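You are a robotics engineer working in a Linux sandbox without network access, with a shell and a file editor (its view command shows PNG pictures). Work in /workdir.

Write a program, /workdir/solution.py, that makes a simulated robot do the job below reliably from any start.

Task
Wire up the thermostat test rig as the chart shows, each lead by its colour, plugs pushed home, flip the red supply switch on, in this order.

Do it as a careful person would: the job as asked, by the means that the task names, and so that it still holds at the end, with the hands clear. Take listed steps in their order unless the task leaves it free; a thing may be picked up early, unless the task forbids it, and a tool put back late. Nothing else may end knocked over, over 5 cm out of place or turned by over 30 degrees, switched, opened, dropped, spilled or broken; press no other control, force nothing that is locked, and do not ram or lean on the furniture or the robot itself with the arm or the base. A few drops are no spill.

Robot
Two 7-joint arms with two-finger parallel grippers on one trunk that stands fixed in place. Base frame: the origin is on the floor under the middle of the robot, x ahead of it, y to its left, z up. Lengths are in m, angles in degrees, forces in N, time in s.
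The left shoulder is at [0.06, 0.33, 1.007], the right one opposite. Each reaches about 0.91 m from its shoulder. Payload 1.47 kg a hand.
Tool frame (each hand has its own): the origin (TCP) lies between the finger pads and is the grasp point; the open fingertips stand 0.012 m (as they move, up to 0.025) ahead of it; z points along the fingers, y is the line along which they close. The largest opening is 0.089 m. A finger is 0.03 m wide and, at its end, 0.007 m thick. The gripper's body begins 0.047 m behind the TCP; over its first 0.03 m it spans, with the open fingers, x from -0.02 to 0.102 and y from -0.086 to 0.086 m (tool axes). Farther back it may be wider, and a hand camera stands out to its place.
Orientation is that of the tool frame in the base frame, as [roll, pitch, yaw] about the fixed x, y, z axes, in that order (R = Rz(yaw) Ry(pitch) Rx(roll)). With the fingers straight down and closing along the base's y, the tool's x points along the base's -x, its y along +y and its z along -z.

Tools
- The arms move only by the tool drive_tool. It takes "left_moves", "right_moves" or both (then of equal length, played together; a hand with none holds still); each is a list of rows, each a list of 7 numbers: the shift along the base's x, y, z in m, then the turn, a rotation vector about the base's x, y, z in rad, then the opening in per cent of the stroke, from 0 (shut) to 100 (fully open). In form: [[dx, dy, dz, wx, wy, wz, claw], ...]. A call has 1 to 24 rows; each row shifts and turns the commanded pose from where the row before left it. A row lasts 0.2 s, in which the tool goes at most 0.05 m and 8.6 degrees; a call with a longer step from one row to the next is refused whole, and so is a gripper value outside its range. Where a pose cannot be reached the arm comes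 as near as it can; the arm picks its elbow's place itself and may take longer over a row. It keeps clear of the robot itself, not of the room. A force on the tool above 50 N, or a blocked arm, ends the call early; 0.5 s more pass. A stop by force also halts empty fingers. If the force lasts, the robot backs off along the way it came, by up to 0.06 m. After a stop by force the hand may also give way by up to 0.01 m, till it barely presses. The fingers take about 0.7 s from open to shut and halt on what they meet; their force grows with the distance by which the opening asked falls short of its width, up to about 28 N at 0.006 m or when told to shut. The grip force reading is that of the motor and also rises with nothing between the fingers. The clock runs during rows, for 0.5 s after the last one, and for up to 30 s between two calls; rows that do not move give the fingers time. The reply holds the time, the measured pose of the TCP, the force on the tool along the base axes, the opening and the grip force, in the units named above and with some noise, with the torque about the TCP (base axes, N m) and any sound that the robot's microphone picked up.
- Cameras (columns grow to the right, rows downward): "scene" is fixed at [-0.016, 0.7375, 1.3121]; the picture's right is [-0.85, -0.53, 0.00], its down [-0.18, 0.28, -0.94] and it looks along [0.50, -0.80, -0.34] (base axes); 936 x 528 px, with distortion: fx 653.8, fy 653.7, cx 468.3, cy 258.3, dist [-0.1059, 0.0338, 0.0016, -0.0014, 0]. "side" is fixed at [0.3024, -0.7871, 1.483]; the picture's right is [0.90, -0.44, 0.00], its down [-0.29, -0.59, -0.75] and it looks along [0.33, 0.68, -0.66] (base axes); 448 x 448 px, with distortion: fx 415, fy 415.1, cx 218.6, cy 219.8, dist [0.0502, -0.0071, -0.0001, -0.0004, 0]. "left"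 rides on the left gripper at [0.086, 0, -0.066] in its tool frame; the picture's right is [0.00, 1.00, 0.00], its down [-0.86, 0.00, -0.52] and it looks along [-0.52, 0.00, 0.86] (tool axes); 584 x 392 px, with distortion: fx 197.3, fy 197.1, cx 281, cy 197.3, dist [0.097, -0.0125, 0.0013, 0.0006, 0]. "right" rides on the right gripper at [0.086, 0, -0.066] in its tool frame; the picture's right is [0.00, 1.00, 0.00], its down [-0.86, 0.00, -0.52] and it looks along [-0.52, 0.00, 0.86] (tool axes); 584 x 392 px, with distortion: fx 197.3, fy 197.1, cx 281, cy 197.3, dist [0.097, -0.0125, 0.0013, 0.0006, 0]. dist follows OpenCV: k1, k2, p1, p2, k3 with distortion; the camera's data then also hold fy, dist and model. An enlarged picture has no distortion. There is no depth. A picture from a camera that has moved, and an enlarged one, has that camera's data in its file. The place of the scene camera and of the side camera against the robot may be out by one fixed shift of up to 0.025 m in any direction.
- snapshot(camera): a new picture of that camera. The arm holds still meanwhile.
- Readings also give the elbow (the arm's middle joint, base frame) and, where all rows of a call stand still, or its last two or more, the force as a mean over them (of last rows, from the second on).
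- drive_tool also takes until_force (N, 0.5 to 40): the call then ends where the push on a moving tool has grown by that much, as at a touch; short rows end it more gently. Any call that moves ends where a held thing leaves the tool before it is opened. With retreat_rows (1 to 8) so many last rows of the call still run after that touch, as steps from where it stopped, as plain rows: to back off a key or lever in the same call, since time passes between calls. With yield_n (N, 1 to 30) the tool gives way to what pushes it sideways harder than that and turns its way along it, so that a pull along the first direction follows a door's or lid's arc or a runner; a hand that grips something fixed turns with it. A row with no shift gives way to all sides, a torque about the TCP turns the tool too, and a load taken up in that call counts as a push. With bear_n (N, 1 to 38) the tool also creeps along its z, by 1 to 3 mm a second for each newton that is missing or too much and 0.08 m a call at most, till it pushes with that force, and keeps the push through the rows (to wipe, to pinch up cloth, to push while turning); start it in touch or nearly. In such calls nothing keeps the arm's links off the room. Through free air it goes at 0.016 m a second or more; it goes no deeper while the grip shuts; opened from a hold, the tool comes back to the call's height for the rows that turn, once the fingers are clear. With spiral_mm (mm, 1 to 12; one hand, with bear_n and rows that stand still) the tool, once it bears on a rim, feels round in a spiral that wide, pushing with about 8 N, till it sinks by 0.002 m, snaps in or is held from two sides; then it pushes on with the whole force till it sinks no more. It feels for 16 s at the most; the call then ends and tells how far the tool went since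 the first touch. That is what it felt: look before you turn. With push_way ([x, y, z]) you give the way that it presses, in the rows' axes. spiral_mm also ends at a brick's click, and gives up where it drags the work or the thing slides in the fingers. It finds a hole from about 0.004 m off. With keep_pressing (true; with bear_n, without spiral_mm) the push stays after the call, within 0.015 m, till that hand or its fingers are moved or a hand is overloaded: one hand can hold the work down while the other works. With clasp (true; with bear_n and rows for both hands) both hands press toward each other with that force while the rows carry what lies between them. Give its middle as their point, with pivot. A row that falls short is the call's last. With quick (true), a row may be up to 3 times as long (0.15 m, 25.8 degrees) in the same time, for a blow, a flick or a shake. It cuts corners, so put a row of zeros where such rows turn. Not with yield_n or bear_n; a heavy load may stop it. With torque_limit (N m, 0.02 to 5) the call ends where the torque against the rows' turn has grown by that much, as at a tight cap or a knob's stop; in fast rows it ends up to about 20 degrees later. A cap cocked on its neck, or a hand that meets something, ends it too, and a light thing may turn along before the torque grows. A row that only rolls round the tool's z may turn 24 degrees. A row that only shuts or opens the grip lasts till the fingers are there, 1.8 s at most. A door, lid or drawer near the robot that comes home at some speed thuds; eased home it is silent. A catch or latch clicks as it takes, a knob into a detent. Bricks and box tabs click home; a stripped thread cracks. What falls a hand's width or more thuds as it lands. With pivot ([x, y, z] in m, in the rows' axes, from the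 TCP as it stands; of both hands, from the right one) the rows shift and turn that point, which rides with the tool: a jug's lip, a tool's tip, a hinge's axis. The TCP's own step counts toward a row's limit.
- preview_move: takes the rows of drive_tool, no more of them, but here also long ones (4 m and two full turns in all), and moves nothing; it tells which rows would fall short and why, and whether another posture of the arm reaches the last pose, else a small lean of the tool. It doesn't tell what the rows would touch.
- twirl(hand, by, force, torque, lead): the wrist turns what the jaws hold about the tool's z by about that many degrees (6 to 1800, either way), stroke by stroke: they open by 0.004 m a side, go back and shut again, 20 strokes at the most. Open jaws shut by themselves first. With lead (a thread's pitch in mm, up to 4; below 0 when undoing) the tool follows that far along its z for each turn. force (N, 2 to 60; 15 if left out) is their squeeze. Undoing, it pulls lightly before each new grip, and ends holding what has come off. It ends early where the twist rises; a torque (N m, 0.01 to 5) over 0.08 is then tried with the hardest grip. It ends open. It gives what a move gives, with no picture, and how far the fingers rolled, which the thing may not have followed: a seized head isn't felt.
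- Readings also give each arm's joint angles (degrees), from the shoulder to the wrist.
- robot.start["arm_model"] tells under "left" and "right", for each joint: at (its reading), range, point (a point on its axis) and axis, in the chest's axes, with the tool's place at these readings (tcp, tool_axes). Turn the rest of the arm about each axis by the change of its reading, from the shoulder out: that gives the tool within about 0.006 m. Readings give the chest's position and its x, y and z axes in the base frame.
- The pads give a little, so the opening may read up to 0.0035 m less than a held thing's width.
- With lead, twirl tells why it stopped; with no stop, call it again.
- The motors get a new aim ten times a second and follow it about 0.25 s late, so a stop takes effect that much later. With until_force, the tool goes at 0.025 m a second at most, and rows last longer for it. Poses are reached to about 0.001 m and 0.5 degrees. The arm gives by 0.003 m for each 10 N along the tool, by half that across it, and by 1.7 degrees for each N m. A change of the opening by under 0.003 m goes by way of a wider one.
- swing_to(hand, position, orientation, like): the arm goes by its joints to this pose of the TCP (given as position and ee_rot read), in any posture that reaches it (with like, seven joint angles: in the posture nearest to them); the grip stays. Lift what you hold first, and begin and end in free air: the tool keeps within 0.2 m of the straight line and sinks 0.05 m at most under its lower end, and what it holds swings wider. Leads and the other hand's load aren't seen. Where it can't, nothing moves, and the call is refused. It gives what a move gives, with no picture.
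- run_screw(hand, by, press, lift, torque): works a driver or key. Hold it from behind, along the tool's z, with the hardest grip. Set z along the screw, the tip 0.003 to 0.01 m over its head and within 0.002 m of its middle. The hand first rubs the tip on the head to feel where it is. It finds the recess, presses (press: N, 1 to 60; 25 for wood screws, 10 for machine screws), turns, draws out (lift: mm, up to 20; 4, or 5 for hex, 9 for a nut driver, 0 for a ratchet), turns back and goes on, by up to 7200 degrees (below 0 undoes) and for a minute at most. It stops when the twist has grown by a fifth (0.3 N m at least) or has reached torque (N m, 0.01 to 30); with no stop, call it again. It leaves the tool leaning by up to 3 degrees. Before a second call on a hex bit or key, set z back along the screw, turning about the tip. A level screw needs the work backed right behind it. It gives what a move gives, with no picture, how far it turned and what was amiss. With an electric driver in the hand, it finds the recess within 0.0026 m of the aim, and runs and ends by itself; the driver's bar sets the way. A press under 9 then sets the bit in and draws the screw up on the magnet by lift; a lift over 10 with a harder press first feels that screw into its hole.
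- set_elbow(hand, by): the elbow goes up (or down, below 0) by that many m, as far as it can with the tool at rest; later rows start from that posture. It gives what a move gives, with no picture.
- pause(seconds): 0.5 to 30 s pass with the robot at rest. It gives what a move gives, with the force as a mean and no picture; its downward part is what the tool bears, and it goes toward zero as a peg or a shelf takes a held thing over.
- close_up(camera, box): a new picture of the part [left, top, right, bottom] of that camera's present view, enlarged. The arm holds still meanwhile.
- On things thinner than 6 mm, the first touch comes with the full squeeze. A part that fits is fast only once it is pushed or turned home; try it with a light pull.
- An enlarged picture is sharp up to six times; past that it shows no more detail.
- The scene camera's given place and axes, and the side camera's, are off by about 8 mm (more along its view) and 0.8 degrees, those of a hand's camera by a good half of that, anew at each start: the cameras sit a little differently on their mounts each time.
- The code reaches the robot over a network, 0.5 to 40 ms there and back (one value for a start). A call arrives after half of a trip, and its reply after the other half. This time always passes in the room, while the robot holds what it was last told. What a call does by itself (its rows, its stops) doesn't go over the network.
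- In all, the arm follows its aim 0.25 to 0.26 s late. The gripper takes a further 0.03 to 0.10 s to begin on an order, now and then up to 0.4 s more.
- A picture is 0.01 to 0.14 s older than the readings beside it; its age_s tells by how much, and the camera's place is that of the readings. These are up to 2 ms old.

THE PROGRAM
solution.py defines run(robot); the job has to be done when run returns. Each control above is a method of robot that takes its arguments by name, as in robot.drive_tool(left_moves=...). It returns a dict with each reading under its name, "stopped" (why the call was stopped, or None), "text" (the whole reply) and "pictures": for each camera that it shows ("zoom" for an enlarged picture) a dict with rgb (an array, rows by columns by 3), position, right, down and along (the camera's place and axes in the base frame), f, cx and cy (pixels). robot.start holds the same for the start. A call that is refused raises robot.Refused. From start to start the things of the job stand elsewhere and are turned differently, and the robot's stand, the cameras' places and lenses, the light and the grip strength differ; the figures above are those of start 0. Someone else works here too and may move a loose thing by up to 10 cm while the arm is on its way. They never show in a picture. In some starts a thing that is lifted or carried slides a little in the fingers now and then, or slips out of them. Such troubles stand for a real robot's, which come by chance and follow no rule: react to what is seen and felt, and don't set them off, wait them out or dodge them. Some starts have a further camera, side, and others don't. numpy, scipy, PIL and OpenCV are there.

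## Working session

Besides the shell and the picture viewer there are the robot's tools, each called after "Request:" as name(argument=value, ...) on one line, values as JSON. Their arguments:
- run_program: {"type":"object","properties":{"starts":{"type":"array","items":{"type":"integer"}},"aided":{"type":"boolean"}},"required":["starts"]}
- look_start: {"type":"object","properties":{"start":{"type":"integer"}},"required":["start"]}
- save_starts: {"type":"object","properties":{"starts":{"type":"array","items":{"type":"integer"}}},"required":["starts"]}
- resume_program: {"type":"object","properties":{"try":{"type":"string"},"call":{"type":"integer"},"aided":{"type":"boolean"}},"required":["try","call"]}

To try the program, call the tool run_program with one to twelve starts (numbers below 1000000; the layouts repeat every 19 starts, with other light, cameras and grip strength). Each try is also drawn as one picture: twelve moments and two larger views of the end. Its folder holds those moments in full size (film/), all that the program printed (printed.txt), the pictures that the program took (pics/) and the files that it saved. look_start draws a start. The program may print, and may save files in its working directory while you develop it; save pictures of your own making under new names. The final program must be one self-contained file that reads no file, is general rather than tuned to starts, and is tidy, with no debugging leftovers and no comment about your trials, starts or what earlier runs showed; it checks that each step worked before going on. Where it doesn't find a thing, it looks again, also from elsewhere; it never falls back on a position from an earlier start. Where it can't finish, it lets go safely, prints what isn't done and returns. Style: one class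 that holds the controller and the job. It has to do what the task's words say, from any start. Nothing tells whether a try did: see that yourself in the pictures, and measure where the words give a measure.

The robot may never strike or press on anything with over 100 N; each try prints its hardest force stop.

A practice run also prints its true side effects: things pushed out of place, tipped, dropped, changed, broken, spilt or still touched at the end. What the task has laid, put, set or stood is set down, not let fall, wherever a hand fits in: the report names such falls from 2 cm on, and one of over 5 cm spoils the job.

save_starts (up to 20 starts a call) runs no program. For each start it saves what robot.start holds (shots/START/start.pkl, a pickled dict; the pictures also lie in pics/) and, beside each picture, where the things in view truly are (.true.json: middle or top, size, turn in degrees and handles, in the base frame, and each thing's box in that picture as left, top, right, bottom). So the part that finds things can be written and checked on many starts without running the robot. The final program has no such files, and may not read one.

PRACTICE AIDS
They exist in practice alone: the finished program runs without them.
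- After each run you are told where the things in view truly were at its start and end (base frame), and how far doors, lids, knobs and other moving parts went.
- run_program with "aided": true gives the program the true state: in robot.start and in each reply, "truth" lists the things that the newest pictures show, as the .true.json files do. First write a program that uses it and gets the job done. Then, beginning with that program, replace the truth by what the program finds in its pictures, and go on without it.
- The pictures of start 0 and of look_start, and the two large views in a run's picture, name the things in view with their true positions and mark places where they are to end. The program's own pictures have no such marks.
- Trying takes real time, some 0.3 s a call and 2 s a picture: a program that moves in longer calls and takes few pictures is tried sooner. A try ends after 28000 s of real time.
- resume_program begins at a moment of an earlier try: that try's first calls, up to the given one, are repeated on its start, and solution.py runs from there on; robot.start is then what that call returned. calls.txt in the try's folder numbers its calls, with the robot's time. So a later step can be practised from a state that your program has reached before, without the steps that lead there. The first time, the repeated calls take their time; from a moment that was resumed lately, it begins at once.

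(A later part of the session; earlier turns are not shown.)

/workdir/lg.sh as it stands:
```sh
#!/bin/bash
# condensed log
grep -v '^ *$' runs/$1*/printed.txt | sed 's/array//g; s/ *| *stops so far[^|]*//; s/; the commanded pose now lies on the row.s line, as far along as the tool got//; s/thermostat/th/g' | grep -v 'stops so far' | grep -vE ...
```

Request:
run_program(starts=[20,21,22,23,24,25,26,27,28,30,31,33])

```text
start 20: the program ran to its end; ended at 571 s after 400 calls; force stops 0; side effects: none; picture: runs/013_start20/film.png
truly, at the start (base frame, m): red lead middle [0.529, -0.068, 0.743]; red plug middle [0.531, 0.15, 0.746], turned 104.0 degrees; red plug middle [0.535, -0.287, 0.746], turned 115.0 degrees; white lead middle [0.432, -0.063, 0.744]; white plug middle [0.432, 0.158, 0.746], turned 83.0 degrees; white plug middle [0.41, -0.284, 0.746], turned 78.0 degrees; orange lead middle [0.578, -0.073, 0.743]; orange plug middle [0.564, 0.146, 0.746], turned 129.0 degrees; orange plug middle [0.587, -0.293, 0.746], turned 115.0 degrees; blue lead middle [0.525, -0.179, 0.744]; blue plug middle [0.56, 0.034, 0.746], turned 9.0 degrees; blue plug middle [0.475, -0.391, 0.746], turned 134.0 degrees; green lead middle [0.413, -0.135, 0.743]; green plug middle [0.472, 0.077, 0.746], turned 123.0 degrees; green plug middle [0.381, -0.351, 0.746], turned 83.0 degrees; red supply switch middle [0.659, 0.128, 0.825], turned to -12.0 degrees (shut -12.0, open 12.0)
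truly, at the end (base frame, m): red lead middle [0.513, 0.072, 0.762]; red plug middle [0.615, 0.128, 0.786], turned 165.0 degrees; red plug middle [0.615, -0.029, 0.786], turned 8.0 degrees; white lead middle [0.502, -0.01, 0.763]; white plug middle [0.617, 0.037, 0.786], turned -155.0 degrees; white plug middle [0.617, -0.062, 0.786], turned 179.0 degrees; orange lead middle [0.506, -0.148, 0.762]; orange plug middle [0.615, -0.095, 0.786], turned -91.0 degrees; orange plug middle [0.615, -0.232, 0.786], turned -9.0 degrees; blue lead middle [0.507, -0.222, 0.763]; blue plug middle [0.615, -0.128, 0.786], turned 14.0 degrees; blue plug middle [0.615, -0.315, 0.787], turned 139.0 degrees; green lead middle [0.512, -0.277, 0.765]; green plug middle [0.615, -0.161, 0.786], turned -154.0 degrees; green plug middle [0.615, -0.392, 0.786], turned 79.0 degrees; red supply switch middle [0.661, 0.128, 0.825], turned to 12.0 degrees (shut -12.0, open 12.0)
truly, parts that move: red supply switch turns from -12 (shut) to 12 (open) degrees: -12 at the start, -12 to 12 on the way, 12 at the end
                                                                                                                                                                                                                                                                                                                                                                                                                                                                                                                                                                                                                                                                                                                                                                                                                                                                                                                                                                                                                                                                                                                                                                                                                                                                                                                                             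                                                                                                                                                                                                                                                                                                                                                                                                                                                                                                                                                                                                                                                                                                                                                                                                                                                                                                                                                                                                                                                                                                                                                                              
RESULT home 10 switch True tries [1, 1, 1, 1, 2, 1, 1, 1, 1, 1] pics 89

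start 21: the program ran to its end; ended at 752 s after 498 calls; force stops 0; side effects: none; picture: runs/013_start21/film.png
truly, at the start (base frame, m): red lead middle [0.555, -0.218, 0.743]; red plug middle [0.553, -0.001, 0.747], turned 102.0 degrees; red plug middle [0.539, -0.437, 0.746], turned 100.0 degrees; white lead middle [0.449, -0.221, 0.743]; white plug middle [0.42, -0.005, 0.747], turned 113.0 degrees; white plug middle [0.446, -0.443, 0.746], turned 166.0 degrees; orange lead middle [0.562, -0.126, 0.744]; orange plug middle [0.563, 0.093, 0.746], turned 123.0 degrees; orange plug middle [0.571, -0.346, 0.746], turned 98.0 degrees; blue lead middle [0.627, -0.193, 0.743]; blue plug middle [0.624, 0.027, 0.746], turned 116.0 degrees; blue plug middle [0.629, -0.413, 0.746], turned 115.0 degrees; green lead middle [0.459, -0.108, 0.744]; green plug middle [0.445, 0.111, 0.746], turned 178.0 degrees; green plug middle [0.472, -0.327, 0.746], turned 4.0 degrees; red supply switch middle [0.709, 0.078, 0.825], turned to -12.0 degrees (shut -12.0, open 12.0)
truly, at the end (base frame, m): red lead middle [0.554, 0.003, 0.762]; red plug middle [0.665, 0.078, 0.786], turned 108.0 degrees; red plug middle [0.665, -0.079, 0.786], turned -26.0 degrees; white lead middle [0.55, -0.055, 0.763]; white plug middle [0.667, -0.013, 0.786], turned 153.0 degrees; white plug middle [0.668, -0.112, 0.786], turned -13.0 degrees; orange lead middle [0.56, -0.192, 0.763]; orange plug middle [0.665, -0.145, 0.786], turned -142.0 degrees; orange plug middle [0.665, -0.282, 0.786], turned 24.0 degrees; blue lead middle [0.56, -0.272, 0.763]; blue plug middle [0.665, -0.178, 0.786], turned 123.0 degrees; blue plug middle [0.665, -0.365, 0.786], turned 90.0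 degrees; green lead middle [0.569, -0.307, 0.762]; green plug middle [0.665, -0.211, 0.786], turned -178.0 degrees; green plug middle [0.665, -0.441, 0.786], turned 25.0 degrees; red supply switch middle [0.711, 0.078, 0.825], turned to 12.0 degrees (shut -12.0, open 12.0)
truly, parts that move: red supply switch turns from -12 (shut) to 12 (open) degrees: -12 at the start, -12 to 12 on the way, 12 at the end
                                                                                                                                                                                                                                                                                                                                                                                                                                                                                                                                                                                                                                                                                                                                                                                                                                                                                                                                                                                                                                                                                                                                                                                                                                                                                                                                                                                                                                                                                                                                                                                                                                                                                                                                                                                                                                                                                                                                                                                                                                                                 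                                                                                                                                                                                                                                                                                                                                                                                                                                                         
RESULT home 10 switch True tries [1, 2, 1, 1, 2, 1, 5, 1, 2, 1] pics 111

start 22: the program ran to its end; ended at 658 s after 470 calls; force stops 0; side effects: none; picture: runs/013_start22/film.png
truly, at the start (base frame, m): red lead middle [0.526, -0.112, 0.743]; red plug middle [0.503, 0.107, 0.747], turned 99.0 degrees; red plug middle [0.539, -0.332, 0.746], turned -33.0 degrees; white lead middle [0.399, -0.118, 0.743]; white plug middle [0.394, 0.105, 0.746], turned 105.0 degrees; white plug middle [0.403, -0.34, 0.746], turned 97.0 degrees; orange lead middle [0.5, -0.003, 0.743]; orange plug middle [0.527, 0.214, 0.746], turned 129.0 degrees; orange plug middle [0.467, -0.22, 0.746], turned 92.0 degrees; blue lead middle [0.583, -0.111, 0.743]; blue plug middle [0.594, 0.109, 0.746], turned 113.0 degrees; blue plug middle [0.571, -0.331, 0.746], turned 111.0 degrees; green lead middle [0.439, -0.085, 0.743]; green plug middle [0.438, 0.136, 0.746], turned 110.0 degrees; green plug middle [0.439, -0.305, 0.746], turned 99.0 degrees; red supply switch middle [0.659, 0.178, 0.825], turned to -12.0 degrees (shut -12.0, open 12.0)
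truly, at the end (base frame, m): red lead middle [0.504, 0.101, 0.763]; red plug middle [0.615, 0.178, 0.785], turned -171.0 degrees; red plug middle [0.615, 0.021, 0.786], turned -134.0 degrees; white lead middle [0.501, 0.041, 0.763]; white plug middle [0.617, 0.087, 0.786], turned -144.0 degrees; white plug middle [0.617, -0.012, 0.786], turned 21.0 degrees; orange lead middle [0.504, -0.113, 0.762]; orange plug middle [0.615, -0.045, 0.786], turned -156.0 degrees; orange plug middle [0.615, -0.182, 0.786], turned 8.0 degrees; blue lead middle [0.507, -0.171, 0.762]; blue plug middle [0.615, -0.078, 0.786], turned 130.0 degrees; blue plug middle [0.615, -0.265, 0.785], turned -70.0 degrees; green lead middle [0.512, -0.226, 0.766]; green plug middle [0.615, -0.111, 0.785], turned -172.0 degrees; green plug middle [0.615, -0.342, 0.786], turned -39.0 degrees; red supply switch middle [0.661, 0.178, 0.825], turned to 12.0 degrees (shut -12.0, open 12.0)
truly, parts that move: red supply switch turns from -12 (shut) to 12 (open) degrees: -12 at the start, -12 to 12 on the way, 12 at the end
                                                                                                                                                                                                                                                                                                                                                                                                                                                                                                                                                                                                                                                                                                                                                                                                                                                                                                                                                                                                                                                                                                                                                                                                                                                                                                                                         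                                                                                                                                                                                                                                                                                                                                                                                                                                                                                                                                                                                                                                                                                                                                                                                                                                                                                                                                                                                                                                                                                                                                                                                 
RESULT home 10 switch True tries [1, 4, 1, 1, 2, 1, 1, 1, 1, 1] pics 103

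start 23: the program ran to its end; ended at 586 s after 418 calls; force stops 0; side effects: none; picture: runs/013_start23/film.png
truly, at the start (base frame, m): red lead middle [0.529, -0.139, 0.743]; red plug middle [0.54, 0.081, 0.746], turned 160.0 degrees; red plug middle [0.517, -0.359, 0.746], turned 111.0 degrees; white lead middle [0.407, -0.073, 0.743]; white plug middle [0.404, 0.149, 0.746], turned 104.0 degrees; white plug middle [0.41, -0.296, 0.746], turned 96.0 degrees; orange lead middle [0.481, -0.079, 0.743]; orange plug middle [0.473, 0.141, 0.746], turned 127.0 degrees; orange plug middle [0.487, -0.299, 0.746], turned 112.0 degrees; blue lead middle [0.55, -0.065, 0.743]; blue plug middle [0.55, 0.155, 0.746], turned 70.0 degrees; blue plug middle [0.549, -0.285, 0.746], turned 113.0 degrees; green lead middle [0.465, -0.146, 0.743]; green plug middle [0.462, 0.074, 0.746], turned 110.0 degrees; green plug middle [0.467, -0.367, 0.746], turned 99.0 degrees; red supply switch middle [0.659, 0.128, 0.825], turned to -12.0 degrees (shut -12.0, open 12.0)
truly, at the end (base frame, m): red lead middle [0.529, 0.089, 0.762]; red plug middle [0.615, 0.128, 0.786], turned -143.0 degrees; red plug middle [0.615, -0.029, 0.786], turned 165.0 degrees; white lead middle [0.501, -0.008, 0.763]; white plug middle [0.617, 0.037, 0.786], turned 141.0 degrees; white plug middle [0.617, -0.062, 0.786], turned -53.0 degrees; orange lead middle [0.508, -0.179, 0.762]; orange plug middle [0.615, -0.095, 0.786], turned -179.0 degrees; orange plug middle [0.615, -0.232, 0.785], turned 4.0 degrees; blue lead middle [0.51, -0.205, 0.764]; blue plug middle [0.615, -0.128, 0.786], turned -110.0 degrees; blue plug middle [0.615, -0.315, 0.786], turned -13.0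 degrees; green lead middle [0.512, -0.276, 0.766]; green plug middle [0.615, -0.161, 0.786], turned 160.0 degrees; green plug middle [0.615, -0.392, 0.786], turned -9.0 degrees; red supply switch middle [0.661, 0.128, 0.825], turned to 12.0 degrees (shut -12.0, open 12.0)
truly, parts that move: red supply switch turns from -12 (shut) to 12 (open) degrees: -12 at the start, -12 to 12 on the way, 12 at the end
                                                                                                                                                                                                                                                                                                                                                                                                                                                                                                                                                                                                                                                                                                                                                                                                                                                                                                                                                                                                                                                                                                                                                                                                                                                                                                                                                                                                                                                                                                                                                                                                                                                                                                                                                                                                                                                                                                                                                                                                                                                                  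                                                                                                                                                                                                                                                                                                                                                                                                                                                         
RESULT home 10 switch True tries [1, 1, 1, 1, 2, 1, 1, 1, 2, 1] pics 92

start 24: the program ran to its end; ended at 710 s after 506 calls; force stops 0; side effects: none; picture: runs/013_start24/film.png
truly, at the start (base frame, m): red lead middle [0.51, -0.099, 0.744]; red plug middle [0.546, 0.116, 0.746], turned 86.0 degrees; red plug middle [0.486, -0.314, 0.747], turned 99.0 degrees; white lead middle [0.355, -0.109, 0.744]; white plug middle [0.371, 0.112, 0.746], turned -2.0 degrees; white plug middle [0.361, -0.33, 0.746], turned 159.0 degrees; orange lead middle [0.364, -0.114, 0.743]; orange plug middle [0.33, 0.1, 0.746], turned 126.0 degrees; orange plug middle [0.41, -0.328, 0.746], turned 132.0 degrees; blue lead middle [0.459, -0.206, 0.743]; blue plug middle [0.385, -0.002, 0.746], turned 119.0 degrees; blue plug middle [0.487, -0.423, 0.746], turned 115.0 degrees; green lead middle [0.489, -0.129, 0.743]; green plug middle [0.442, 0.085, 0.746], turned 125.0 degrees; green plug middle [0.54, -0.344, 0.746], turned 74.0 degrees; red supply switch middle [0.609, 0.078, 0.825], turned to -12.0 degrees (shut -12.0, open 12.0)
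truly, at the end (base frame, m): red lead middle [0.482, 0.042, 0.764]; red plug middle [0.565, 0.078, 0.786], turned -46.0 degrees; red plug middle [0.565, -0.079, 0.787], turned -178.0 degrees; white lead middle [0.457, -0.066, 0.763]; white plug middle [0.567, -0.013, 0.786], turned -177.0 degrees; white plug middle [0.567, -0.112, 0.786], turned -88.0 degrees; orange lead middle [0.454, -0.204, 0.763]; orange plug middle [0.565, -0.145, 0.785], turned -173.0 degrees; orange plug middle [0.565, -0.282, 0.786], turned -12.0 degrees; blue lead middle [0.458, -0.274, 0.762]; blue plug middle [0.565, -0.178, 0.786], turned -149.0 degrees; blue plug middle [0.565, -0.365, 0.786], turned 66.0 degrees; green lead middle [0.465, -0.325, 0.767]; green plug middle [0.565, -0.211, 0.785], turned -177.0 degrees; green plug middle [0.565, -0.442, 0.786], turned -103.0 degrees; red supply switch middle [0.611, 0.078, 0.825], turned to 12.0 degrees (shut -12.0, open 12.0)
truly, parts that move: red supply switch turns from -12 (shut) to 12 (open) degrees: -12 at the start, -12 to 12 on the way, 12 at the end
                                                                                                                                                                                                                                                                                                                                                                                                                                                                                                                                                                                                                                                                                                                                                                                                                                                                                                                                                                                                                                                                                                                                                                                                                                                                                                                                   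                                                                                                                                                                                                                                                                                                                                                                                                                                                                                                                                                                                                                                                                                                                                                                                                                                                                                                                                                                                                                                                                                                                                                                                       
RESULT home 10 switch True tries [1, 1, 1, 2, 2, 1, 1, 1, 1, 4] pics 108

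start 25: the program ran to its end; ended at 714 s after 498 calls; force stops 0; side effects: none; picture: runs/013_start25/film.png
truly, at the start (base frame, m): red lead middle [0.524, -0.279, 0.743]; red plug middle [0.509, -0.059, 0.746], turned 99.0 degrees; red plug middle [0.537, -0.499, 0.746], turned 117.0 degrees; white lead middle [0.395, -0.255, 0.743]; white plug middle [0.404, -0.033, 0.746], turned 101.0 degrees; white plug middle [0.386, -0.477, 0.746], turned 93.0 degrees; orange lead middle [0.485, -0.196, 0.743]; orange plug middle [0.477, 0.024, 0.746], turned 128.0 degrees; orange plug middle [0.492, -0.416, 0.746], turned 112.0 degrees; blue lead middle [0.565, -0.278, 0.743]; blue plug middle [0.56, -0.057, 0.746], turned 117.0 degrees; blue plug middle [0.569, -0.498, 0.746], turned 115.0 degrees; green lead middle [0.439, -0.16, 0.743]; green plug middle [0.424, 0.059, 0.746], turned 113.0 degrees; green plug middle [0.453, -0.38, 0.746], turned 102.0 degrees; red supply switch middle [0.659, 0.028, 0.825], turned to -12.0 degrees (shut -12.0, open 12.0)
truly, at the end (base frame, m): red lead middle [0.51, -0.03, 0.763]; red plug middle [0.615, 0.028, 0.786], turned -157.0 degrees; red plug middle [0.615, -0.129, 0.787], turned -179.0 degrees; white lead middle [0.501, -0.109, 0.763]; white plug middle [0.617, -0.063, 0.786], turned 117.0 degrees; white plug middle [0.618, -0.162, 0.786], turned 9.0 degrees; orange lead middle [0.504, -0.262, 0.76]; orange plug middle [0.615, -0.195, 0.785], turned 156.0 degrees; orange plug middle [0.615, -0.332, 0.785], turned -1.0 degrees; blue lead middle [0.507, -0.321, 0.761]; blue plug middle [0.615, -0.228, 0.785], turned 179.0 degrees; blue plug middle [0.615, -0.415, 0.786], turned 28.0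 degrees; green lead middle [0.512, -0.376, 0.765]; green plug middle [0.615, -0.261, 0.786], turned 131.0 degrees; green plug middle [0.615, -0.492, 0.786], turned -15.0 degrees; red supply switch middle [0.661, 0.028, 0.825], turned to 12.0 degrees (shut -12.0, open 12.0)
truly, parts that move: red supply switch turns from -12 (shut) to 12 (open) degrees: -12 at the start, -12 to 12 on the way, 12 at the end
                                                                                                                                                                                                                                                                                                                                                                                                                                                                                                                                                                                                                                                                                                                                                                                                                                                                                                                                                                                                                                                                                                                                                                                                                                                                                                                                                                                                                                                                                                                                                                                                                                                                                                                                                                                                                                                                                                                                                                                                                                                                 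                                                                                                                                                                                                                                                                                                                                                                                                                                                         
RESULT home 10 switch True tries [1, 1, 1, 1, 3, 1, 2, 1, 3, 1] pics 105

start 26: the program ran to its end; ended at 543 s after 366 calls; force stops 0; side effects: none; picture: runs/013_start26/film.png
truly, at the start (base frame, m): red lead middle [0.554, -0.069, 0.743]; red plug middle [0.575, 0.151, 0.746], turned 93.0 degrees; red plug middle [0.532, -0.288, 0.746], turned 146.0 degrees; white lead middle [0.394, -0.185, 0.743]; white plug middle [0.381, 0.037, 0.746], turned 107.0 degrees; white plug middle [0.406, -0.407, 0.746], turned 99.0 degrees; orange lead middle [0.493, -0.063, 0.743]; orange plug middle [0.511, 0.156, 0.746], turned 125.0 degrees; orange plug middle [0.473, -0.282, 0.746], turned 107.0 degrees; blue lead middle [0.508, -0.166, 0.744]; blue plug middle [0.446, 0.043, 0.746], turned 123.0 degrees; blue plug middle [0.531, -0.384, 0.746], turned 54.0 degrees; green lead middle [0.424, -0.102, 0.743]; green plug middle [0.435, 0.117, 0.746], turned 110.0 degrees; green plug middle [0.413, -0.323, 0.746], turned 96.0 degrees; red supply switch middle [0.659, 0.128, 0.825], turned to -12.0 degrees (shut -12.0, open 12.0)
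truly, at the end (base frame, m): red lead middle [0.507, 0.062, 0.761]; red plug middle [0.615, 0.128, 0.786], turned -84.0 degrees; red plug middle [0.615, -0.029, 0.786], turned -19.0 degrees; white lead middle [0.501, -0.009, 0.763]; white plug middle [0.617, 0.037, 0.786], turned -176.0 degrees; white plug middle [0.617, -0.062, 0.786], turned -133.0 degrees; orange lead middle [0.503, -0.163, 0.762]; orange plug middle [0.615, -0.095, 0.786], turned 169.0 degrees; orange plug middle [0.615, -0.232, 0.785], turned 3.0 degrees; blue lead middle [0.508, -0.222, 0.763]; blue plug middle [0.615, -0.128, 0.786], turned -147.0 degrees; blue plug middle [0.615, -0.315, 0.786], turned 155.0 degrees; green lead middle [0.512, -0.277, 0.766]; green plug middle [0.615, -0.161, 0.786], turned -128.0 degrees; green plug middle [0.615, -0.392, 0.786], turned 158.0 degrees; red supply switch middle [0.661, 0.128, 0.825], turned to 12.0 degrees (shut -12.0, open 12.0)
truly, parts that move: red supply switch turns from -12 (shut) to 12 (open) degrees: -12 at the start, -12 to 12 on the way, 12 at the end
                                                                                                                                                                                                                                                                                                                                                                                                                                                                                                                                                                                                                                                                                                                                                                                                                                                                                                                                                                                                                                                                                                                                                                                                                                                                                                                                       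                                                                                                                                                                                                                                                                                                                                                                                                                                                                                                                                                                                                                                                                                                                                                                                                                                                                                                                                                                                                                                                                                                                                                                                    
RESULT home 10 switch True tries [1, 1, 1, 1, 2, 1, 1, 1, 1, 1] pics 89

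start 27: the program ran to its end; ended at 701 s after 483 calls; force stops 0; side effects: none; picture: runs/013_start27/film.png
truly, at the start (base frame, m): red lead middle [0.555, -0.223, 0.743]; red plug middle [0.573, -0.004, 0.746], turned 103.0 degrees; red plug middle [0.536, -0.443, 0.746], turned 107.0 degrees; white lead middle [0.452, -0.208, 0.743]; white plug middle [0.454, 0.015, 0.746], turned 103.0 degrees; white plug middle [0.449, -0.43, 0.746], turned 95.0 degrees; orange lead middle [0.598, -0.12, 0.743]; orange plug middle [0.596, 0.1, 0.746], turned 126.0 degrees; orange plug middle [0.599, -0.34, 0.746], turned 111.0 degrees; blue lead middle [0.625, -0.219, 0.743]; blue plug middle [0.614, 0.001, 0.746], turned 118.0 degrees; blue plug middle [0.635, -0.439, 0.746], turned 117.0 degrees; green lead middle [0.542, -0.135, 0.743]; green plug middle [0.527, 0.084, 0.746], turned 99.0 degrees; green plug middle [0.556, -0.355, 0.747], turned 93.0 degrees; red supply switch middle [0.709, 0.078, 0.825], turned to -12.0 degrees (shut -12.0, open 12.0)
truly, at the end (base frame, m): red lead middle [0.57, 0.033, 0.763]; red plug middle [0.665, 0.078, 0.786], turned -139.0 degrees; red plug middle [0.665, -0.079, 0.786], turned 158.0 degrees; white lead middle [0.551, -0.059, 0.763]; white plug middle [0.667, -0.013, 0.786], turned -172.0 degrees; white plug middle [0.667, -0.112, 0.786], turned -143.0 degrees; orange lead middle [0.553, -0.212, 0.762]; orange plug middle [0.665, -0.145, 0.786], turned 154.0 degrees; orange plug middle [0.665, -0.282, 0.786], turned -30.0 degrees; blue lead middle [0.558, -0.276, 0.762]; blue plug middle [0.665, -0.178, 0.786], turned 120.0 degrees; blue plug middle [0.664, -0.366, 0.786], turned 99.0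 degrees; green lead middle [0.563, -0.327, 0.766]; green plug middle [0.665, -0.211, 0.786], turned -180.0 degrees; green plug middle [0.665, -0.442, 0.786], turned -92.0 degrees; red supply switch middle [0.711, 0.078, 0.825], turned to 12.0 degrees (shut -12.0, open 12.0)
truly, parts that move: red supply switch turns from -12 (shut) to 12 (open) degrees: -12 at the start, -12 to 12 on the way, 12 at the end
                                                                                                                                                                                                                                                                                                                                                                                                                                                                                                                                                                                                                                                                                                                                                                                                                                                                                                                                                                                                                                                                                                                                                                                                                                                                                                                                                                                                                                                                                                                                                                                                                                                                                                                                                                                                                                                                                                                                                                                                                                                                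                                                                                                                                                                                                                                                                                                                                                                                                                                                          
RESULT home 10 switch True tries [1, 1, 1, 1, 3, 1, 1, 2, 2, 3] pics 107

start 28: the program ran to its end; ended at 587 s after 407 calls; force stops 0; side effects: none; picture: runs/013_start28/film.png
truly, at the start (base frame, m): red lead middle [0.524, -0.051, 0.743]; red plug middle [0.515, 0.169, 0.747], turned 93.0 degrees; red plug middle [0.532, -0.271, 0.746], turned 162.0 degrees; white lead middle [0.425, 0.037, 0.743]; white plug middle [0.446, 0.258, 0.746], turned 97.0 degrees; white plug middle [0.402, -0.185, 0.746], turned 90.0 degrees; orange lead middle [0.506, 0.027, 0.743]; orange plug middle [0.528, 0.246, 0.746], turned -161.0 degrees; orange plug middle [0.473, -0.191, 0.746], turned 76.0 degrees; blue lead middle [0.565, -0.044, 0.743]; blue plug middle [0.548, 0.175, 0.746], turned 120.0 degrees; blue plug middle [0.582, -0.264, 0.746], turned 118.0 degrees; green lead middle [0.475, -0.037, 0.743]; green plug middle [0.473, 0.183, 0.746], turned 130.0 degrees; green plug middle [0.494, -0.256, 0.746], turned 84.0 degrees; red supply switch middle [0.659, 0.228, 0.825], turned to -12.0 degrees (shut -12.0, open 12.0)
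truly, at the end (base frame, m): red lead middle [0.507, 0.165, 0.763]; red plug middle [0.615, 0.228, 0.786], turned -167.0 degrees; red plug middle [0.615, 0.071, 0.786], turned 61.0 degrees; white lead middle [0.501, 0.092, 0.764]; white plug middle [0.617, 0.137, 0.786], turned -167.0 degrees; white plug middle [0.617, 0.038, 0.786], turned -173.0 degrees; orange lead middle [0.507, -0.05, 0.761]; orange plug middle [0.615, 0.005, 0.786], turned 154.0 degrees; orange plug middle [0.615, -0.132, 0.785], turned -4.0 degrees; blue lead middle [0.507, -0.12, 0.761]; blue plug middle [0.615, -0.028, 0.785], turned -160.0 degrees; blue plug middle [0.615, -0.215, 0.785], turned 14.0 degrees; green lead middle [0.513, -0.173, 0.766]; green plug middle [0.615, -0.061, 0.786], turned 177.0 degrees; green plug middle [0.615, -0.292, 0.786], turned -34.0 degrees; red supply switch middle [0.661, 0.228, 0.825], turned to 12.0 degrees (shut -12.0, open 12.0)
truly, parts that move: red supply switch turns from -12 (shut) to 12 (open) degrees: -12 at the start, -12 to 12 on the way, 12 at the end
                                                                                                                                                                                                                                                                                                                                                                                                                                                                                                                                                                                                                                                                                                                                                                                                                                                                                                                                                                                                                                                                                                                                                                                                                                                                                                                                              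                                                                                                                                                                                                                                                                                                                                                                                                                                                                                                                                                                                                                                                                                                                                                                                                                                                                                                                                                                                                                                                                                                                                                                             
RESULT home 10 switch True tries [1, 1, 1, 1, 3, 1, 1, 1, 2, 1] pics 96

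start 30: the program ran to its end; ended at 773 s after 527 calls; force stops 0; side effects: rig white a on the floor; rig white b on the floor; picture: runs/013_start30/film.png
truly, at the start (base frame, m): red lead middle [0.517, -0.114, 0.743]; red plug middle [0.513, 0.106, 0.746], turned 99.0 degrees; red plug middle [0.521, -0.334, 0.746], turned 115.0 degrees; white lead middle [0.39, -0.102, 0.743]; white plug middle [0.397, 0.121, 0.746], turned 102.0 degrees; white plug middle [0.382, -0.324, 0.746], turned 94.0 degrees; orange lead middle [0.487, -0.1, 0.744]; orange plug middle [0.485, 0.119, 0.746], turned 68.0 degrees; orange plug middle [0.467, -0.319, 0.746], turned 130.0 degrees; blue lead middle [0.58, -0.057, 0.743]; blue plug middle [0.583, 0.163, 0.746], turned 115.0 degrees; blue plug middle [0.577, -0.277, 0.746], turned 113.0 degrees; green lead middle [0.474, -0.188, 0.743]; green plug middle [0.452, 0.029, 0.746], turned 118.0 degrees; green plug middle [0.506, -0.404, 0.746], turned 120.0 degrees; red supply switch middle [0.659, 0.128, 0.825], turned to -12.0 degrees (shut -12.0, open 12.0)
truly, at the end (base frame, m): red lead middle [0.527, 0.085, 0.764]; red plug middle [0.614, 0.128, 0.786], turned 15.0 degrees; red plug middle [0.615, -0.029, 0.786], turned -90.0 degrees; white lead middle [0.448, 0.382, 0.005]; white plug middle [0.455, 0.186, 0.008], turned 177.0 degrees; white plug middle [0.541, 0.573, 0.006], turned -67.0 degrees; orange lead middle [0.504, -0.164, 0.762]; orange plug middle [0.615, -0.095, 0.786], turned 176.0 degrees; orange plug middle [0.615, -0.232, 0.786], turned 2.0 degrees; blue lead middle [0.511, -0.207, 0.76]; blue plug middle [0.615, -0.128, 0.785], turned -105.0 degrees; blue plug middle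 [0.615, -0.315, 0.785], turned -10.0 degrees; green lead middle [0.514, -0.27, 0.766]; green plug middle [0.615, -0.161, 0.786], turned -112.0 degrees; green plug middle [0.615, -0.392, 0.786], turned 153.0 degrees; red supply switch middle [0.659, 0.128, 0.825], turned to -12.0 degrees (shut -12.0, open 12.0)
truly, parts that move: red supply switch turns from -12 (shut) to 12 (open) degrees: -12 at the start, -12 to -12 on the way, -12 at the end
                                                                                                                                                                                                                                                                                                                                                                                                                                                                                                                                                                                                                                                                                                                                                                                                                                                                                                                                                                                                                                                                                                                                                                                                                                                                                                                                                                                                                                                                                                                                                                                                                                                                                                                                                                                                                                                                                                                                                                                                                         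                                                                                                                                                                                                                                                                                                                                                                                                                                                                                               
RESULT home 8 switch False tries [1, 1, 1, 1, 2, 16, 16, 1, 1, 1] pics 158

start 31: the program ran to its end; ended at 652 s after 450 calls; force stops 0; side effects: none; picture: runs/013_start31/film.png
truly, at the start (base frame, m): red lead middle [0.526, -0.109, 0.743]; red plug middle [0.521, 0.111, 0.746], turned 96.0 degrees; red plug middle [0.529, -0.33, 0.746], turned 114.0 degrees; white lead middle [0.389, -0.075, 0.743]; white plug middle [0.383, 0.147, 0.746], turned 105.0 degrees; white plug middle [0.394, -0.298, 0.746], turned 97.0 degrees; orange lead middle [0.51, -0.187, 0.743]; orange plug middle [0.503, 0.033, 0.746], turned 127.0 degrees; orange plug middle [0.515, -0.407, 0.746], turned 112.0 degrees; blue lead middle [0.577, -0.095, 0.743]; blue plug middle [0.589, 0.125, 0.746], turned 113.0 degrees; blue plug middle [0.564, -0.315, 0.746], turned 111.0 degrees; green lead middle [0.432, -0.141, 0.743]; green plug middle [0.44, 0.079, 0.746], turned 107.0 degrees; green plug middle [0.424, -0.361, 0.746], turned 96.0 degrees; red supply switch middle [0.659, 0.128, 0.825], turned to -12.0 degrees (shut -12.0, open 12.0)
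truly, at the end (base frame, m): red lead middle [0.513, 0.07, 0.76]; red plug middle [0.615, 0.128, 0.786], turned 168.0 degrees; red plug middle [0.615, -0.029, 0.786], turned 80.0 degrees; white lead middle [0.501, -0.007, 0.763]; white plug middle [0.617, 0.037, 0.786], turned -171.0 degrees; white plug middle [0.617, -0.062, 0.786], turned -11.0 degrees; orange lead middle [0.507, -0.181, 0.763]; orange plug middle [0.615, -0.095, 0.786], turned -16.0 degrees; orange plug middle [0.615, -0.232, 0.785], turned -15.0 degrees; blue lead middle [0.509, -0.207, 0.763]; blue plug middle [0.615, -0.128, 0.786], turned -169.0 degrees; blue plug middle [0.615, -0.315, 0.785], turned -53.0 degrees; green lead middle [0.512, -0.276, 0.768]; green plug middle [0.615, -0.161, 0.786], turned -171.0 degrees; green plug middle [0.615, -0.392, 0.787], turned -169.0 degrees; red supply switch middle [0.661, 0.128, 0.825], turned to 12.0 degrees (shut -12.0, open 12.0)
truly, parts that move: red supply switch turns from -12 (shut) to 12 (open) degrees: -12 at the start, -12 to 12 on the way, 12 at the end
                                                                                                                                                                                                                                                                                                                                                                                                                                                                                                                                                                                                                                                                                                                                                                                                                                                                                                                                                                                                                                                                                                                                                                                                                                                                                                                                        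                                                                                                                                                                                                                                                                                                                                                                                                                                                                                                                                                                                                                                                                                                                                                                                                                                                                                                                                                                                                                                                                                                                                                                                  
RESULT home 10 switch True tries [1, 2, 1, 1, 2, 1, 3, 1, 1, 1] pics 100

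start 33: the program ran to its end; ended at 940 s after 635 calls; force stops 0; side effects: none; picture: runs/013_start33/film.png
truly, at the start (base frame, m): red lead middle [0.58, -0.211, 0.745]; red plug middle [0.549, 0.003, 0.746], turned 120.0 degrees; red plug middle [0.587, -0.43, 0.746], turned -176.0 degrees; white lead middle [0.437, -0.213, 0.743]; white plug middle [0.439, 0.009, 0.746], turned 103.0 degrees; white plug middle [0.434, -0.436, 0.746], turned 95.0 degrees; orange lead middle [0.586, -0.12, 0.743]; orange plug middle [0.616, 0.09, 0.746], turned 43.0 degrees; orange plug middle [0.545, -0.332, 0.746], turned 168.0 degrees; blue lead middle [0.624, -0.127, 0.744]; blue plug middle [0.573, 0.084, 0.746], turned 140.0 degrees; blue plug middle [0.633, -0.346, 0.746], turned 126.0 degrees; green lead middle [0.492, -0.118, 0.743]; green plug middle [0.5, 0.101, 0.746], turned 107.0 degrees; green plug middle [0.482, -0.339, 0.746], turned 96.0 degrees; red supply switch middle [0.709, 0.078, 0.825], turned to -12.0 degrees (shut -12.0, open 12.0)
truly, at the end (base frame, m): red lead middle [0.575, -0.038, 0.767]; red plug middle [0.665, -0.08, 0.785], turned 159.0 degrees; red plug middle [0.665, 0.078, 0.786], turned -90.0 degrees; white lead middle [0.551, -0.066, 0.765]; white plug middle [0.667, -0.013, 0.786], turned -174.0 degrees; white plug middle [0.667, -0.112, 0.786], turned -98.0 degrees; orange lead middle [0.589, -0.211, 0.776]; orange plug middle [0.664, -0.145, 0.786], turned 113.0 degrees; orange plug middle [0.665, -0.282, 0.785], turned -90.0 degrees; blue lead middle [0.558, -0.272, 0.761]; blue plug middle [0.665, -0.178, 0.785], turned -168.0 degrees; blue plug middle [0.665, -0.365, 0.786], turned 45.0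 degrees; green lead middle [0.563, -0.326, 0.766]; green plug middle [0.665, -0.211, 0.786], turned 112.0 degrees; green plug middle [0.665, -0.442, 0.786], turned 143.0 degrees; red supply switch middle [0.711, 0.078, 0.825], turned to 12.0 degrees (shut -12.0, open 12.0)
truly, parts that move: red supply switch turns from -12 (shut) to 12 (open) degrees: -12 at the start, -12 to 12 on the way, 12 at the end
                                                                                                                                                                                                                                                                                                                                                                                                                                                                                                                                                                                                                                                                                                                                                                                                                                                                                                                                                                                                                                                                                                                                                                                                                                                                                                                                                                                                                                                                                                                                                                                                                                                                                                                                                                                                                                                                                                                                                                                                                                                                 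                                                                                                                                                                                                                                                                                                                                                                                                                                                         
RESULT home 10 switch True tries [1, 1, 1, 3, 3, 4, 1, 3, 4, 1] pics 133
```

```bash
cd /workdir && cp core.py core_v3.py && wc -l core.py && ls runs | tail -20 && ./lg.sh 013_start30 'mouth|chart|grips|plan to|check_hold|_seating' 200 | head -150
```

```text
1345 core.py
009_start10
009_start13
009_start2
009_start5
009_start9
010_start5
011_start5
012_start5
013_start20
013_start21
013_start22
013_start23
013_start24
013_start25
013_start26
013_start27
013_start28
013_start30
013_start31
013_start33
    rig [ 0.6299 -0.0944  0.7864  0.1149] [('left', ([ -0.4,   2.1, -10. ]), ([ 0.48, -0.18, -0.03])), ('right', ([ 1.4, -0.3,  7.7]), ([ 0.24,  0.1 , -0.01]))] pics 14
  survey v016 t=54.6 try 0: r L444 (-117,201,87) (-110,-238,-85); o L444 (-145,215,88) (-163,-223,-97); g L444 (-124,-308,-86) (-178,124,84); b L444 (-53,-181,-85) (-48,258,84); w L450 (-233,214,85) (
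    end for th ALARM snare 0.0 [] plug (([-177.9,  124.2]), 1.37, 0.96)
[  54.6 s] taking the green plug for th ALARM with the left hand
     v019_examine green at [-177.5  123.8  -40.1] shift [-0.4 -0.4  0.1] turn [ 4.9 -1.1  4.3] rise -0.0 sup 0.95 0.95
    closed True width 0.0123 off [-0.5  0.3  0.8] [-0.2 -0.1 -0.2] F [0.0, 1.2, 0.0] grip 27.9
      >> 89.2 push heard: snap | stopped in row 19 (left hand): FORCE
    push True went [15.4 -0.  -0.7] F [-2.5, -1.1, -1.0] w 0.0123 j [  40.   60.    9.   54.  -18.   59. -128.]
[  92.9 s] the green plug is home in th ALARM
  survey v022 t=95.3 try 0: r L444 (-119,202,87) (-112,-237,-85); o L444 (-146,215,88) (-165,-224,-97); g L444 (-124,-312,-90); b L444 (-56,-181,-85) (-49,258,84); w L450 (-234,214,86) (-249,-231,-90)
    end for th COOL snare 0.0 [] plug (([-48.8, 258.2]), 1.34, 0.97)
[  95.3 s] taking the blue plug for th COOL with the left hand
     v025_examine blue at [-46.4 257.6 -39.8] shift [-0.4 -2.5  0.1] turn [-0.8 -0.9  3.2] rise -2.8 sup 0.83 1.00
      >> 106.9 close_on stopped in row 9 (left hand): FORCE
    closed True width 0.0131 off [-0.3 -0.2  1.4] [-0.1 -0.2  0.1] F [0.7, -0.2, -0.7] grip 28.1
      >> 131.8 push heard: snap | stopped in row 15 (left hand): FORCE
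    push True went [10.5 -0.  -1.1] F [-0.8, 0.5, -0.5] w 0.0128 j [  36.   56.    9.   61.  -15.   58. -132.]
[ 135.6 s] the blue plug is home in th COOL
  survey v028 t=138.9 try 0: r L444 (-117,201,87) (-110,-238,-85); o L444 (-145,214,89) (-163,-225,-96); g L444 (-122,-314,-90); b L438 (-20,-306,-54); w L450 (-233,214,86) (-247,-227,-89)
    end for th HEAT snare 0.0 [] plug (([-145.1,  214.3]), 1.38, 1.0)
[ 138.9 s] taking the orange plug for th HEAT with the left hand
     v031_examine orange at [-144.5  214.1  -39.5] shift [-0.1 -0.6  0.4] turn [1.5 0.6 1.4] rise -2.1 sup 1.00 1.00
      >> 153.0 close_on stopped in row 9 (left hand): FORCE
    closed True width 0.0122 off [0.4 0.8 2.3] [ 0.  -0.1 -0.1] F [0.9, -0.2, 0.0] grip 27.9
      >> 174.9 push heard: snap | stopped in row 17 (left hand): FORCE
    push True went [13.  -0.  -0.9] F [-0.7, 0.3, -0.7] w 0.0122 j [  32.   51.   11.   69.  -15.   56. -134.]
[ 178.6 s] the orange plug is home in th HEAT
  survey v034 t=181.2 try 0: r L450 (-110,-239,-85) (-119,202,87); o L432 (-175,-292,-91); g L438 (-114,-336,-66); b L438 (-21,-307,-52); w L450 (-248,-227,-89) (-233,217,87)
    end for 12 V SUPPLY snare 0.0 [] plug (([-118.5,  201.5]), 1.4, 0.99)
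[ 181.2 s] taking the red plug for 12 V SUPPLY with the left hand
     v037_examine red at [-117.   201.4  -39.8] shift [-0.  -1.6  0.1] turn [ 0.7 -0.3  3.5] rise -2.2 sup 1.00 1.00
    closed True width 0.0125 off [-1.4  0.7 -0.8] [ 0.  -0.1 -0.3] F [0.1, -0.8, -0.5] grip 27.7
      >> 219.1 push heard: snap | stopped in row 19 (left hand): FORCE
    push True went [14.9 -0.7 -1.9] F [0.3, -0.4, -2.2] w 0.0125 j [  16.   30.    5.  106.   -7.   38. -154.]
[ 222.8 s] the red plug is home in 12 V SUPPLY
  survey v040 t=228.3 try 0: r L450 (-130,-165,-81); o L414 ; g L444 (-115,-336,-66); b L438 (-23,-304,-54); w L450 (-248,-228,-90) (-234,213,86)
    end for th POWER snare 0.156 [] plug (([-129.9, -165.1]), 1.26, 0.92)
    draws 11 [(([-106.5,   26.2]), 86, ([-75. , 245.2])), (([-107.8,   46.2]), 94, ([-75., 265.]))]
[ 235.8 s] drawing the red lead into the open with the left hand
    cable shift [-1.   0.1]
    closed True width 0.0032 off [-1.1 -2.3  1.3] [-0.3  0.3  0.1] F [-0.4, -0.3, 0.5] grip 27.6
    lower from [-74.6 244.4  20.3] w 0.0032 F [0.2, -0.1, 0.0]
      >> 258.1 lower stopped in row 11 (left hand): FORCE
  survey v043 t=267.3 try 1: r L402 (-104,16,-99); o L432 (-176,-288,-86); g L432 (-116,-336,-69); b L432 (-59,-186,-30); w L456 (-234,213,88) (-249,-233,-91)
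    end for th POWER snare 0.0 [] plug (([-103.7,   15.7]), 1.39, 0.99)
[ 267.3 s] taking the red plug for th POWER with the right hand
     v046_examine red at [-102.4   16.3  -39.5] shift [-0.8  1.2  0.5] turn [-2.5 -0.9  0. ] rise 0.5 sup 0.89 0.91
    closed True width 0.0123 off [ 0.2  0.5 -0.8] [ 0.1  0.1 -0.2] F [0.5, -0.2, -0.3] grip 27.9
      >> 306.8 push heard: snap | stopped in row 19 (right hand): FORCE
    push True went [14.9  0.4 -0.3] F [-1.1, 0.4, -0.7] w 0.0123 j [   4.   38.   30.   99.  -36.   42. -127.]
[ 310.5 s] the red plug is home in th POWER
  survey v049 t=316.7 try 0: r L390 ; o L444 (-175,-287,-86); g L438 (-115,-335,-64); b L438 (-59,-184,-27); w L450 (-233,214,86) (-247,-229,-90)
    end for PROBE snare 0.0 [] plug (([-233.2,  214. ]), 1.28, 0.96)
[ 316.7 s] taking the white plug for PROBE with the left hand
     v052_examine white at [-232.9  213.1  -39.9] shift [-0.9 -0.4 -0.1] turn [ 1.4 -0.4  1.6] rise -0.1 sup 0.91 0.88
    closed True width 0.0124 off [-0.4  0.7  1.2] [0.3 0.  0. ] F [0.2, 0.9, 0.3] grip 27.7
      >> 351.5 push heard: snap | stopped in row 21 (left hand): FORCE
    push True went [17.6 -0.3 -0.5] F [-0.3, -0.2, -0.3] w 0.0124 j [  27.   37.    2.   94.   -5.   46. -148.]
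[ 355.3 s] the white plug is home in PROBE
  survey v055 t=361.1 try 0: r L396 ; o L444 (-177,-288,-86); g L444 (-116,-336,-64); b L438 (-60,-185,-28); w L450 (-244,-200,-101)
    end for th PROBE snare 0.18 [] plug (([-244.2, -200.2]), 1.28, 0.92)
    draws 9 [(([-165.9,   37.1]), 67, ([-147.5,  265. ])), (([-168.7,   27.4]), 75, ([-165.6,  265. ]))]
[ 367.7 s] drawing the white lead into the open with the left hand
    cable shift [-1.4  0.6]
    closed True width 0.0026 off [1.  0.6 1.3] [-0.1  0.1  0. ] F [0.1, 0.3, -0.4] grip 28.0
      >> 387.8 lead_along stopped in row 22 (left hand): FORCE
[ 387.8 s] the lead is caught
    lower from [-168.6  205.6   18.6] w 0.0026 F [0.7, -0.9, 0.8]
      >> 397.9 park heard: pop, thud, thud, thud
      >> 400.4 survey heard: thud
[ 405.8 s] there is no plug in PROBE
  survey v059 t=405.8 try 1: r L384 ; o L432 (-176,-288,-87); g L432 (-115,-336,-69); b L432 (-59,-186,-29); w L0 
    end for th PROBE snare 0.0 [] plug None
[ 405.8 s] the white plug for th PROBE is not in sight
  survey v061 t=411.9 try 1: r L384 ; o L432 (-175,-287,-88); g L432 (-115,-335,-69); b L432 (-58,-185,-28); w L0 
    end for PROBE snare 0.0 [] plug None
[ 411.9 s] the white plug for PROBE is not in sight
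  survey v063 t=415.5 try 2: r L396 ; o L450 (-176,-289,-86); g L450 (-116,-337,-63); b L444 (-60,-187,-22); w L0 
    end for PROBE snare 0.0 [] plug None
[ 415.5 s] the white plug for PROBE is not in sight
  survey v066 t=425.0 try 3: r L384 ; o L438 (-174,-286,-86); g L438 (-114,-334,-65); b L438 (-58,-184,-27); w L0 
    end for PROBE snare 0.0 [] plug None
[ 425.0 s] the white plug for PROBE is not in sight
  survey v068 t=434.2 try 4: r L390 ; o L450 (-175,-287,-86); g L438 (-115,-336,-64); b L438 (-59,-185,-27); w L444 (-146,-16,178)
    end for PROBE snare 0.0 [] plug (([-145.5,  -15.7]), 0.81, 0.4)
[ 434.2 s] taking the white plug for PROBE with the left hand
     v071_examine white at [-144.2  -13.3  -39. ] shift [-1.3 -2.4  0.9] turn [6.9 2.6 6.2] rise -1.9 sup 0.15 0.32
[ 444.7 s] the white plug is not where it was
  survey v072 t=453.0 try 5: r L384 ; o L432 (-175,-287,-87); g L432 (-115,-335,-68); b L432 (-59,-185,-29); w L0 
    end for PROBE snare 0.0 [] plug None
[ 453.0 s] the white plug for PROBE is not in sight
  survey v074 t=456.8 try 6: r L390 ; o L450 (-175,-290,-86); g L450 (-114,-338,-63); b L444 (-58,-187,-23); w L0 
    end for PROBE snare 0.0 [] plug None
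[ 456.8 s] the white plug for PROBE is not in sight
  survey v076 t=460.1 try 7: r L390 ; o L444 (-174,-286,-86); g L438 (-114,-334,-65); b L438 (-58,-184,-27); w L0 
    end for PROBE snare 0.0 [] plug None
[ 460.1 s] the white plug for PROBE is not in sight
  survey v078 t=467.9 try 2: r L390 ; o L450 (-176,-288,-85); g L450 (-116,-336,-63); b L444 (-61,-185,-22); w L444 (-153,-379,85) (-199,-380,83)
    end for th PROBE snare 0.0 [] plug (([-199.5, -380. ]), 0.79, 0.94)
[ 474.1 s] taking the white plug for th PROBE with the right hand
     v081_examine white at [-199.3 -384.2  -38.9] shift [-4.2 -0.6  0.8] turn [-5.3 -4.6 -1.3] rise 3.1 sup 0.37 0.66
    closed True width 0.0002 off [-0.4 -0.3  1.4] [-0.4  0.4 -0.2] F [-0.6, 0.4, 0.0] grip 22.3
[ 487.9 s] the fingers shut on 0.2 mm, which is not a plug alone
  survey v084 t=500.3 try 3: r L390 ; o L444 (-176,-288,-86); g L444 (-116,-336,-66); b L438 (-60,-185,-27); w L0 
    end for th PROBE snare 0.0 [] plug None
[ 500.3 s] the white plug for th PROBE is not in sight
  survey v086 t=505.4 try 4: r L390 ; o L444 (-177,-289,-86); g L444 (-117,-337,-64); b L444 (-61,-186,-27); w L0 
    end for th PROBE snare 0.0 [] plug None
[ 505.4 s] the white plug for th PROBE is not in sight
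  survey v088 t=508.9 try 5: r L384 ; o L432 (-176,-288,-87); g L432 (-115,-336,-69); b L432 (-59,-186,-29); w L0 
    end for th PROBE snare 0.0 [] plug None
[ 508.9 s] the white plug for th PROBE is not in sight
  survey v090 t=512.8 try 6: r L390 ; o L450 (-176,-288,-85); g L450 (-116,-336,-63); b L444 (-60,-185,-23); w L0 
    end for th PROBE snare 0.0 [] plug None
[ 512.8 s] the white plug for th PROBE is not in sight
  survey v094 t=522.0 try 7: r L390 ; o L444 (-176,-289,-86); g L444 (-115,-337,-66); b L444 (-59,-186,-27); w L0 
    end for th PROBE snare 0.0 [] plug None
[ 522.0 s] the white plug for th PROBE is not in sight
  survey v096 t=527.5 try 0: r L390 ; o L444 (-177,-288,-86); g L444 (-117,-336,-64); b L444 (-61,-185,-27); w L0 
    end for HEATER snare 0.0 [] plug (([-176.9, -288.2]), 1.19, 0.96)
[ 527.5 s] taking the orange plug for HEATER with the right hand
     v099_examine orange at [-175.2 -287.6  -39.3] shift [-0.5  1.8  0.5] turn [-3.   0.5 -2.5] rise -2.2 sup 1.00 1.00
    closed True width 0.0126 off [ 0.9 -0.6 -1.1] [ 0.3 -0.2  0. ] F [-0.5, -0.7, 0.1] grip 27.4
      >> 556.9 push heard: snap | stopped in row 16 (right hand): FORCE
    push True went [11.3 -0.7 -0.6] F [-1.9, -1.4, 0.8] w 0.0126 j [  14.   25.   -4.  114.    0.   35. -169.]
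[ 560.6 s] the orange plug is home in HEATER
  survey v102 t=563.4 try 0: r L390 ; o L414 ; g L444 (-124,-323,-62); b L444 (-61,-186,-26); w L444 (-154,-379,83) (-58,-378,83)
    end for FAN snare 0.0 [] plug (([ -60.7, -185.7]), 1.38, 0.96)
[ 563.4 s] taking the blue plug for FAN with the right hand
     v105_examine blue at [ -56.8 -186.6  -40.3] shift [ 3.9  0.9 -0.2] turn [2.8 1.4 3.6] rise -2.4 sup 0.78 1.00
    closed True width 0.0123 off [-0.  -0.5  0.2] [ 0.  -0.1 -0.4] F [0.0, 0.2, 0.3] grip 27.6
      >> 589.2 push heard: snap | stopped in row 18 (right hand): FORCE
    push True went [13.4 -0.7 -2.2] F [-2.1, -1.3, -1.6] w 0.0123 j [  -5.   24.    7.  116.   -6.   34. -174.]
[ 592.9 s] the blue plug is home in FAN
  survey v108 t=599.8 try 0: r L390 ; o L444 ; g L444 (-124,-323,-62); b L444 ; w L0 
    end for ALARM snare 0.0 [] plug (([-124.3, -323.1]), 1.39, 0.96)
[ 599.8 s] taking the green plug for ALARM with the right hand
     v111_examine green at [-122.7 -323.3  -40. ] shift [1.  1.3 0.1] turn [-0.8 -0.9 -1.5] rise -0.7 sup 0.95 0.95
    closed True width 0.0121 off [0.1 1.  0.3] [-0.1 -0.2  0.1] F [0.0, 0.8, 0.6] grip 28.2
      >> 631.1 push heard: snap | stopped in row 19 (right hand): FORCE
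    push True went [15.1 -0.6 -1.5] F [-0.9, 0.3, -3.2] w 0.0121 j [ -37.   29.   32.  113.  -23.   40. -171.]
[ 634.8 s] the green plug is home in ALARM
  survey v114 t=641.9 try 8: r L390 ; o L438 ; g L444 ; b L444 ; w L444 (-20,-337,-29)
    end for PROBE snare 0.0 [] plug None
[ 641.9 s] the white plug for PROBE is not in sight
    draws 0 []
  survey v116 t=646.4 try 9: r L384 ; o L420 ; g L432 ; b L426 ; w L0 
    end for PROBE snare 0.0 [] plug None
[ 646.4 s] the white plug for PROBE is not in sight
  survey v118 t=650.5 try 10: r L390 ; o L450 ; g L456 ; b L450 ; w L0 
```

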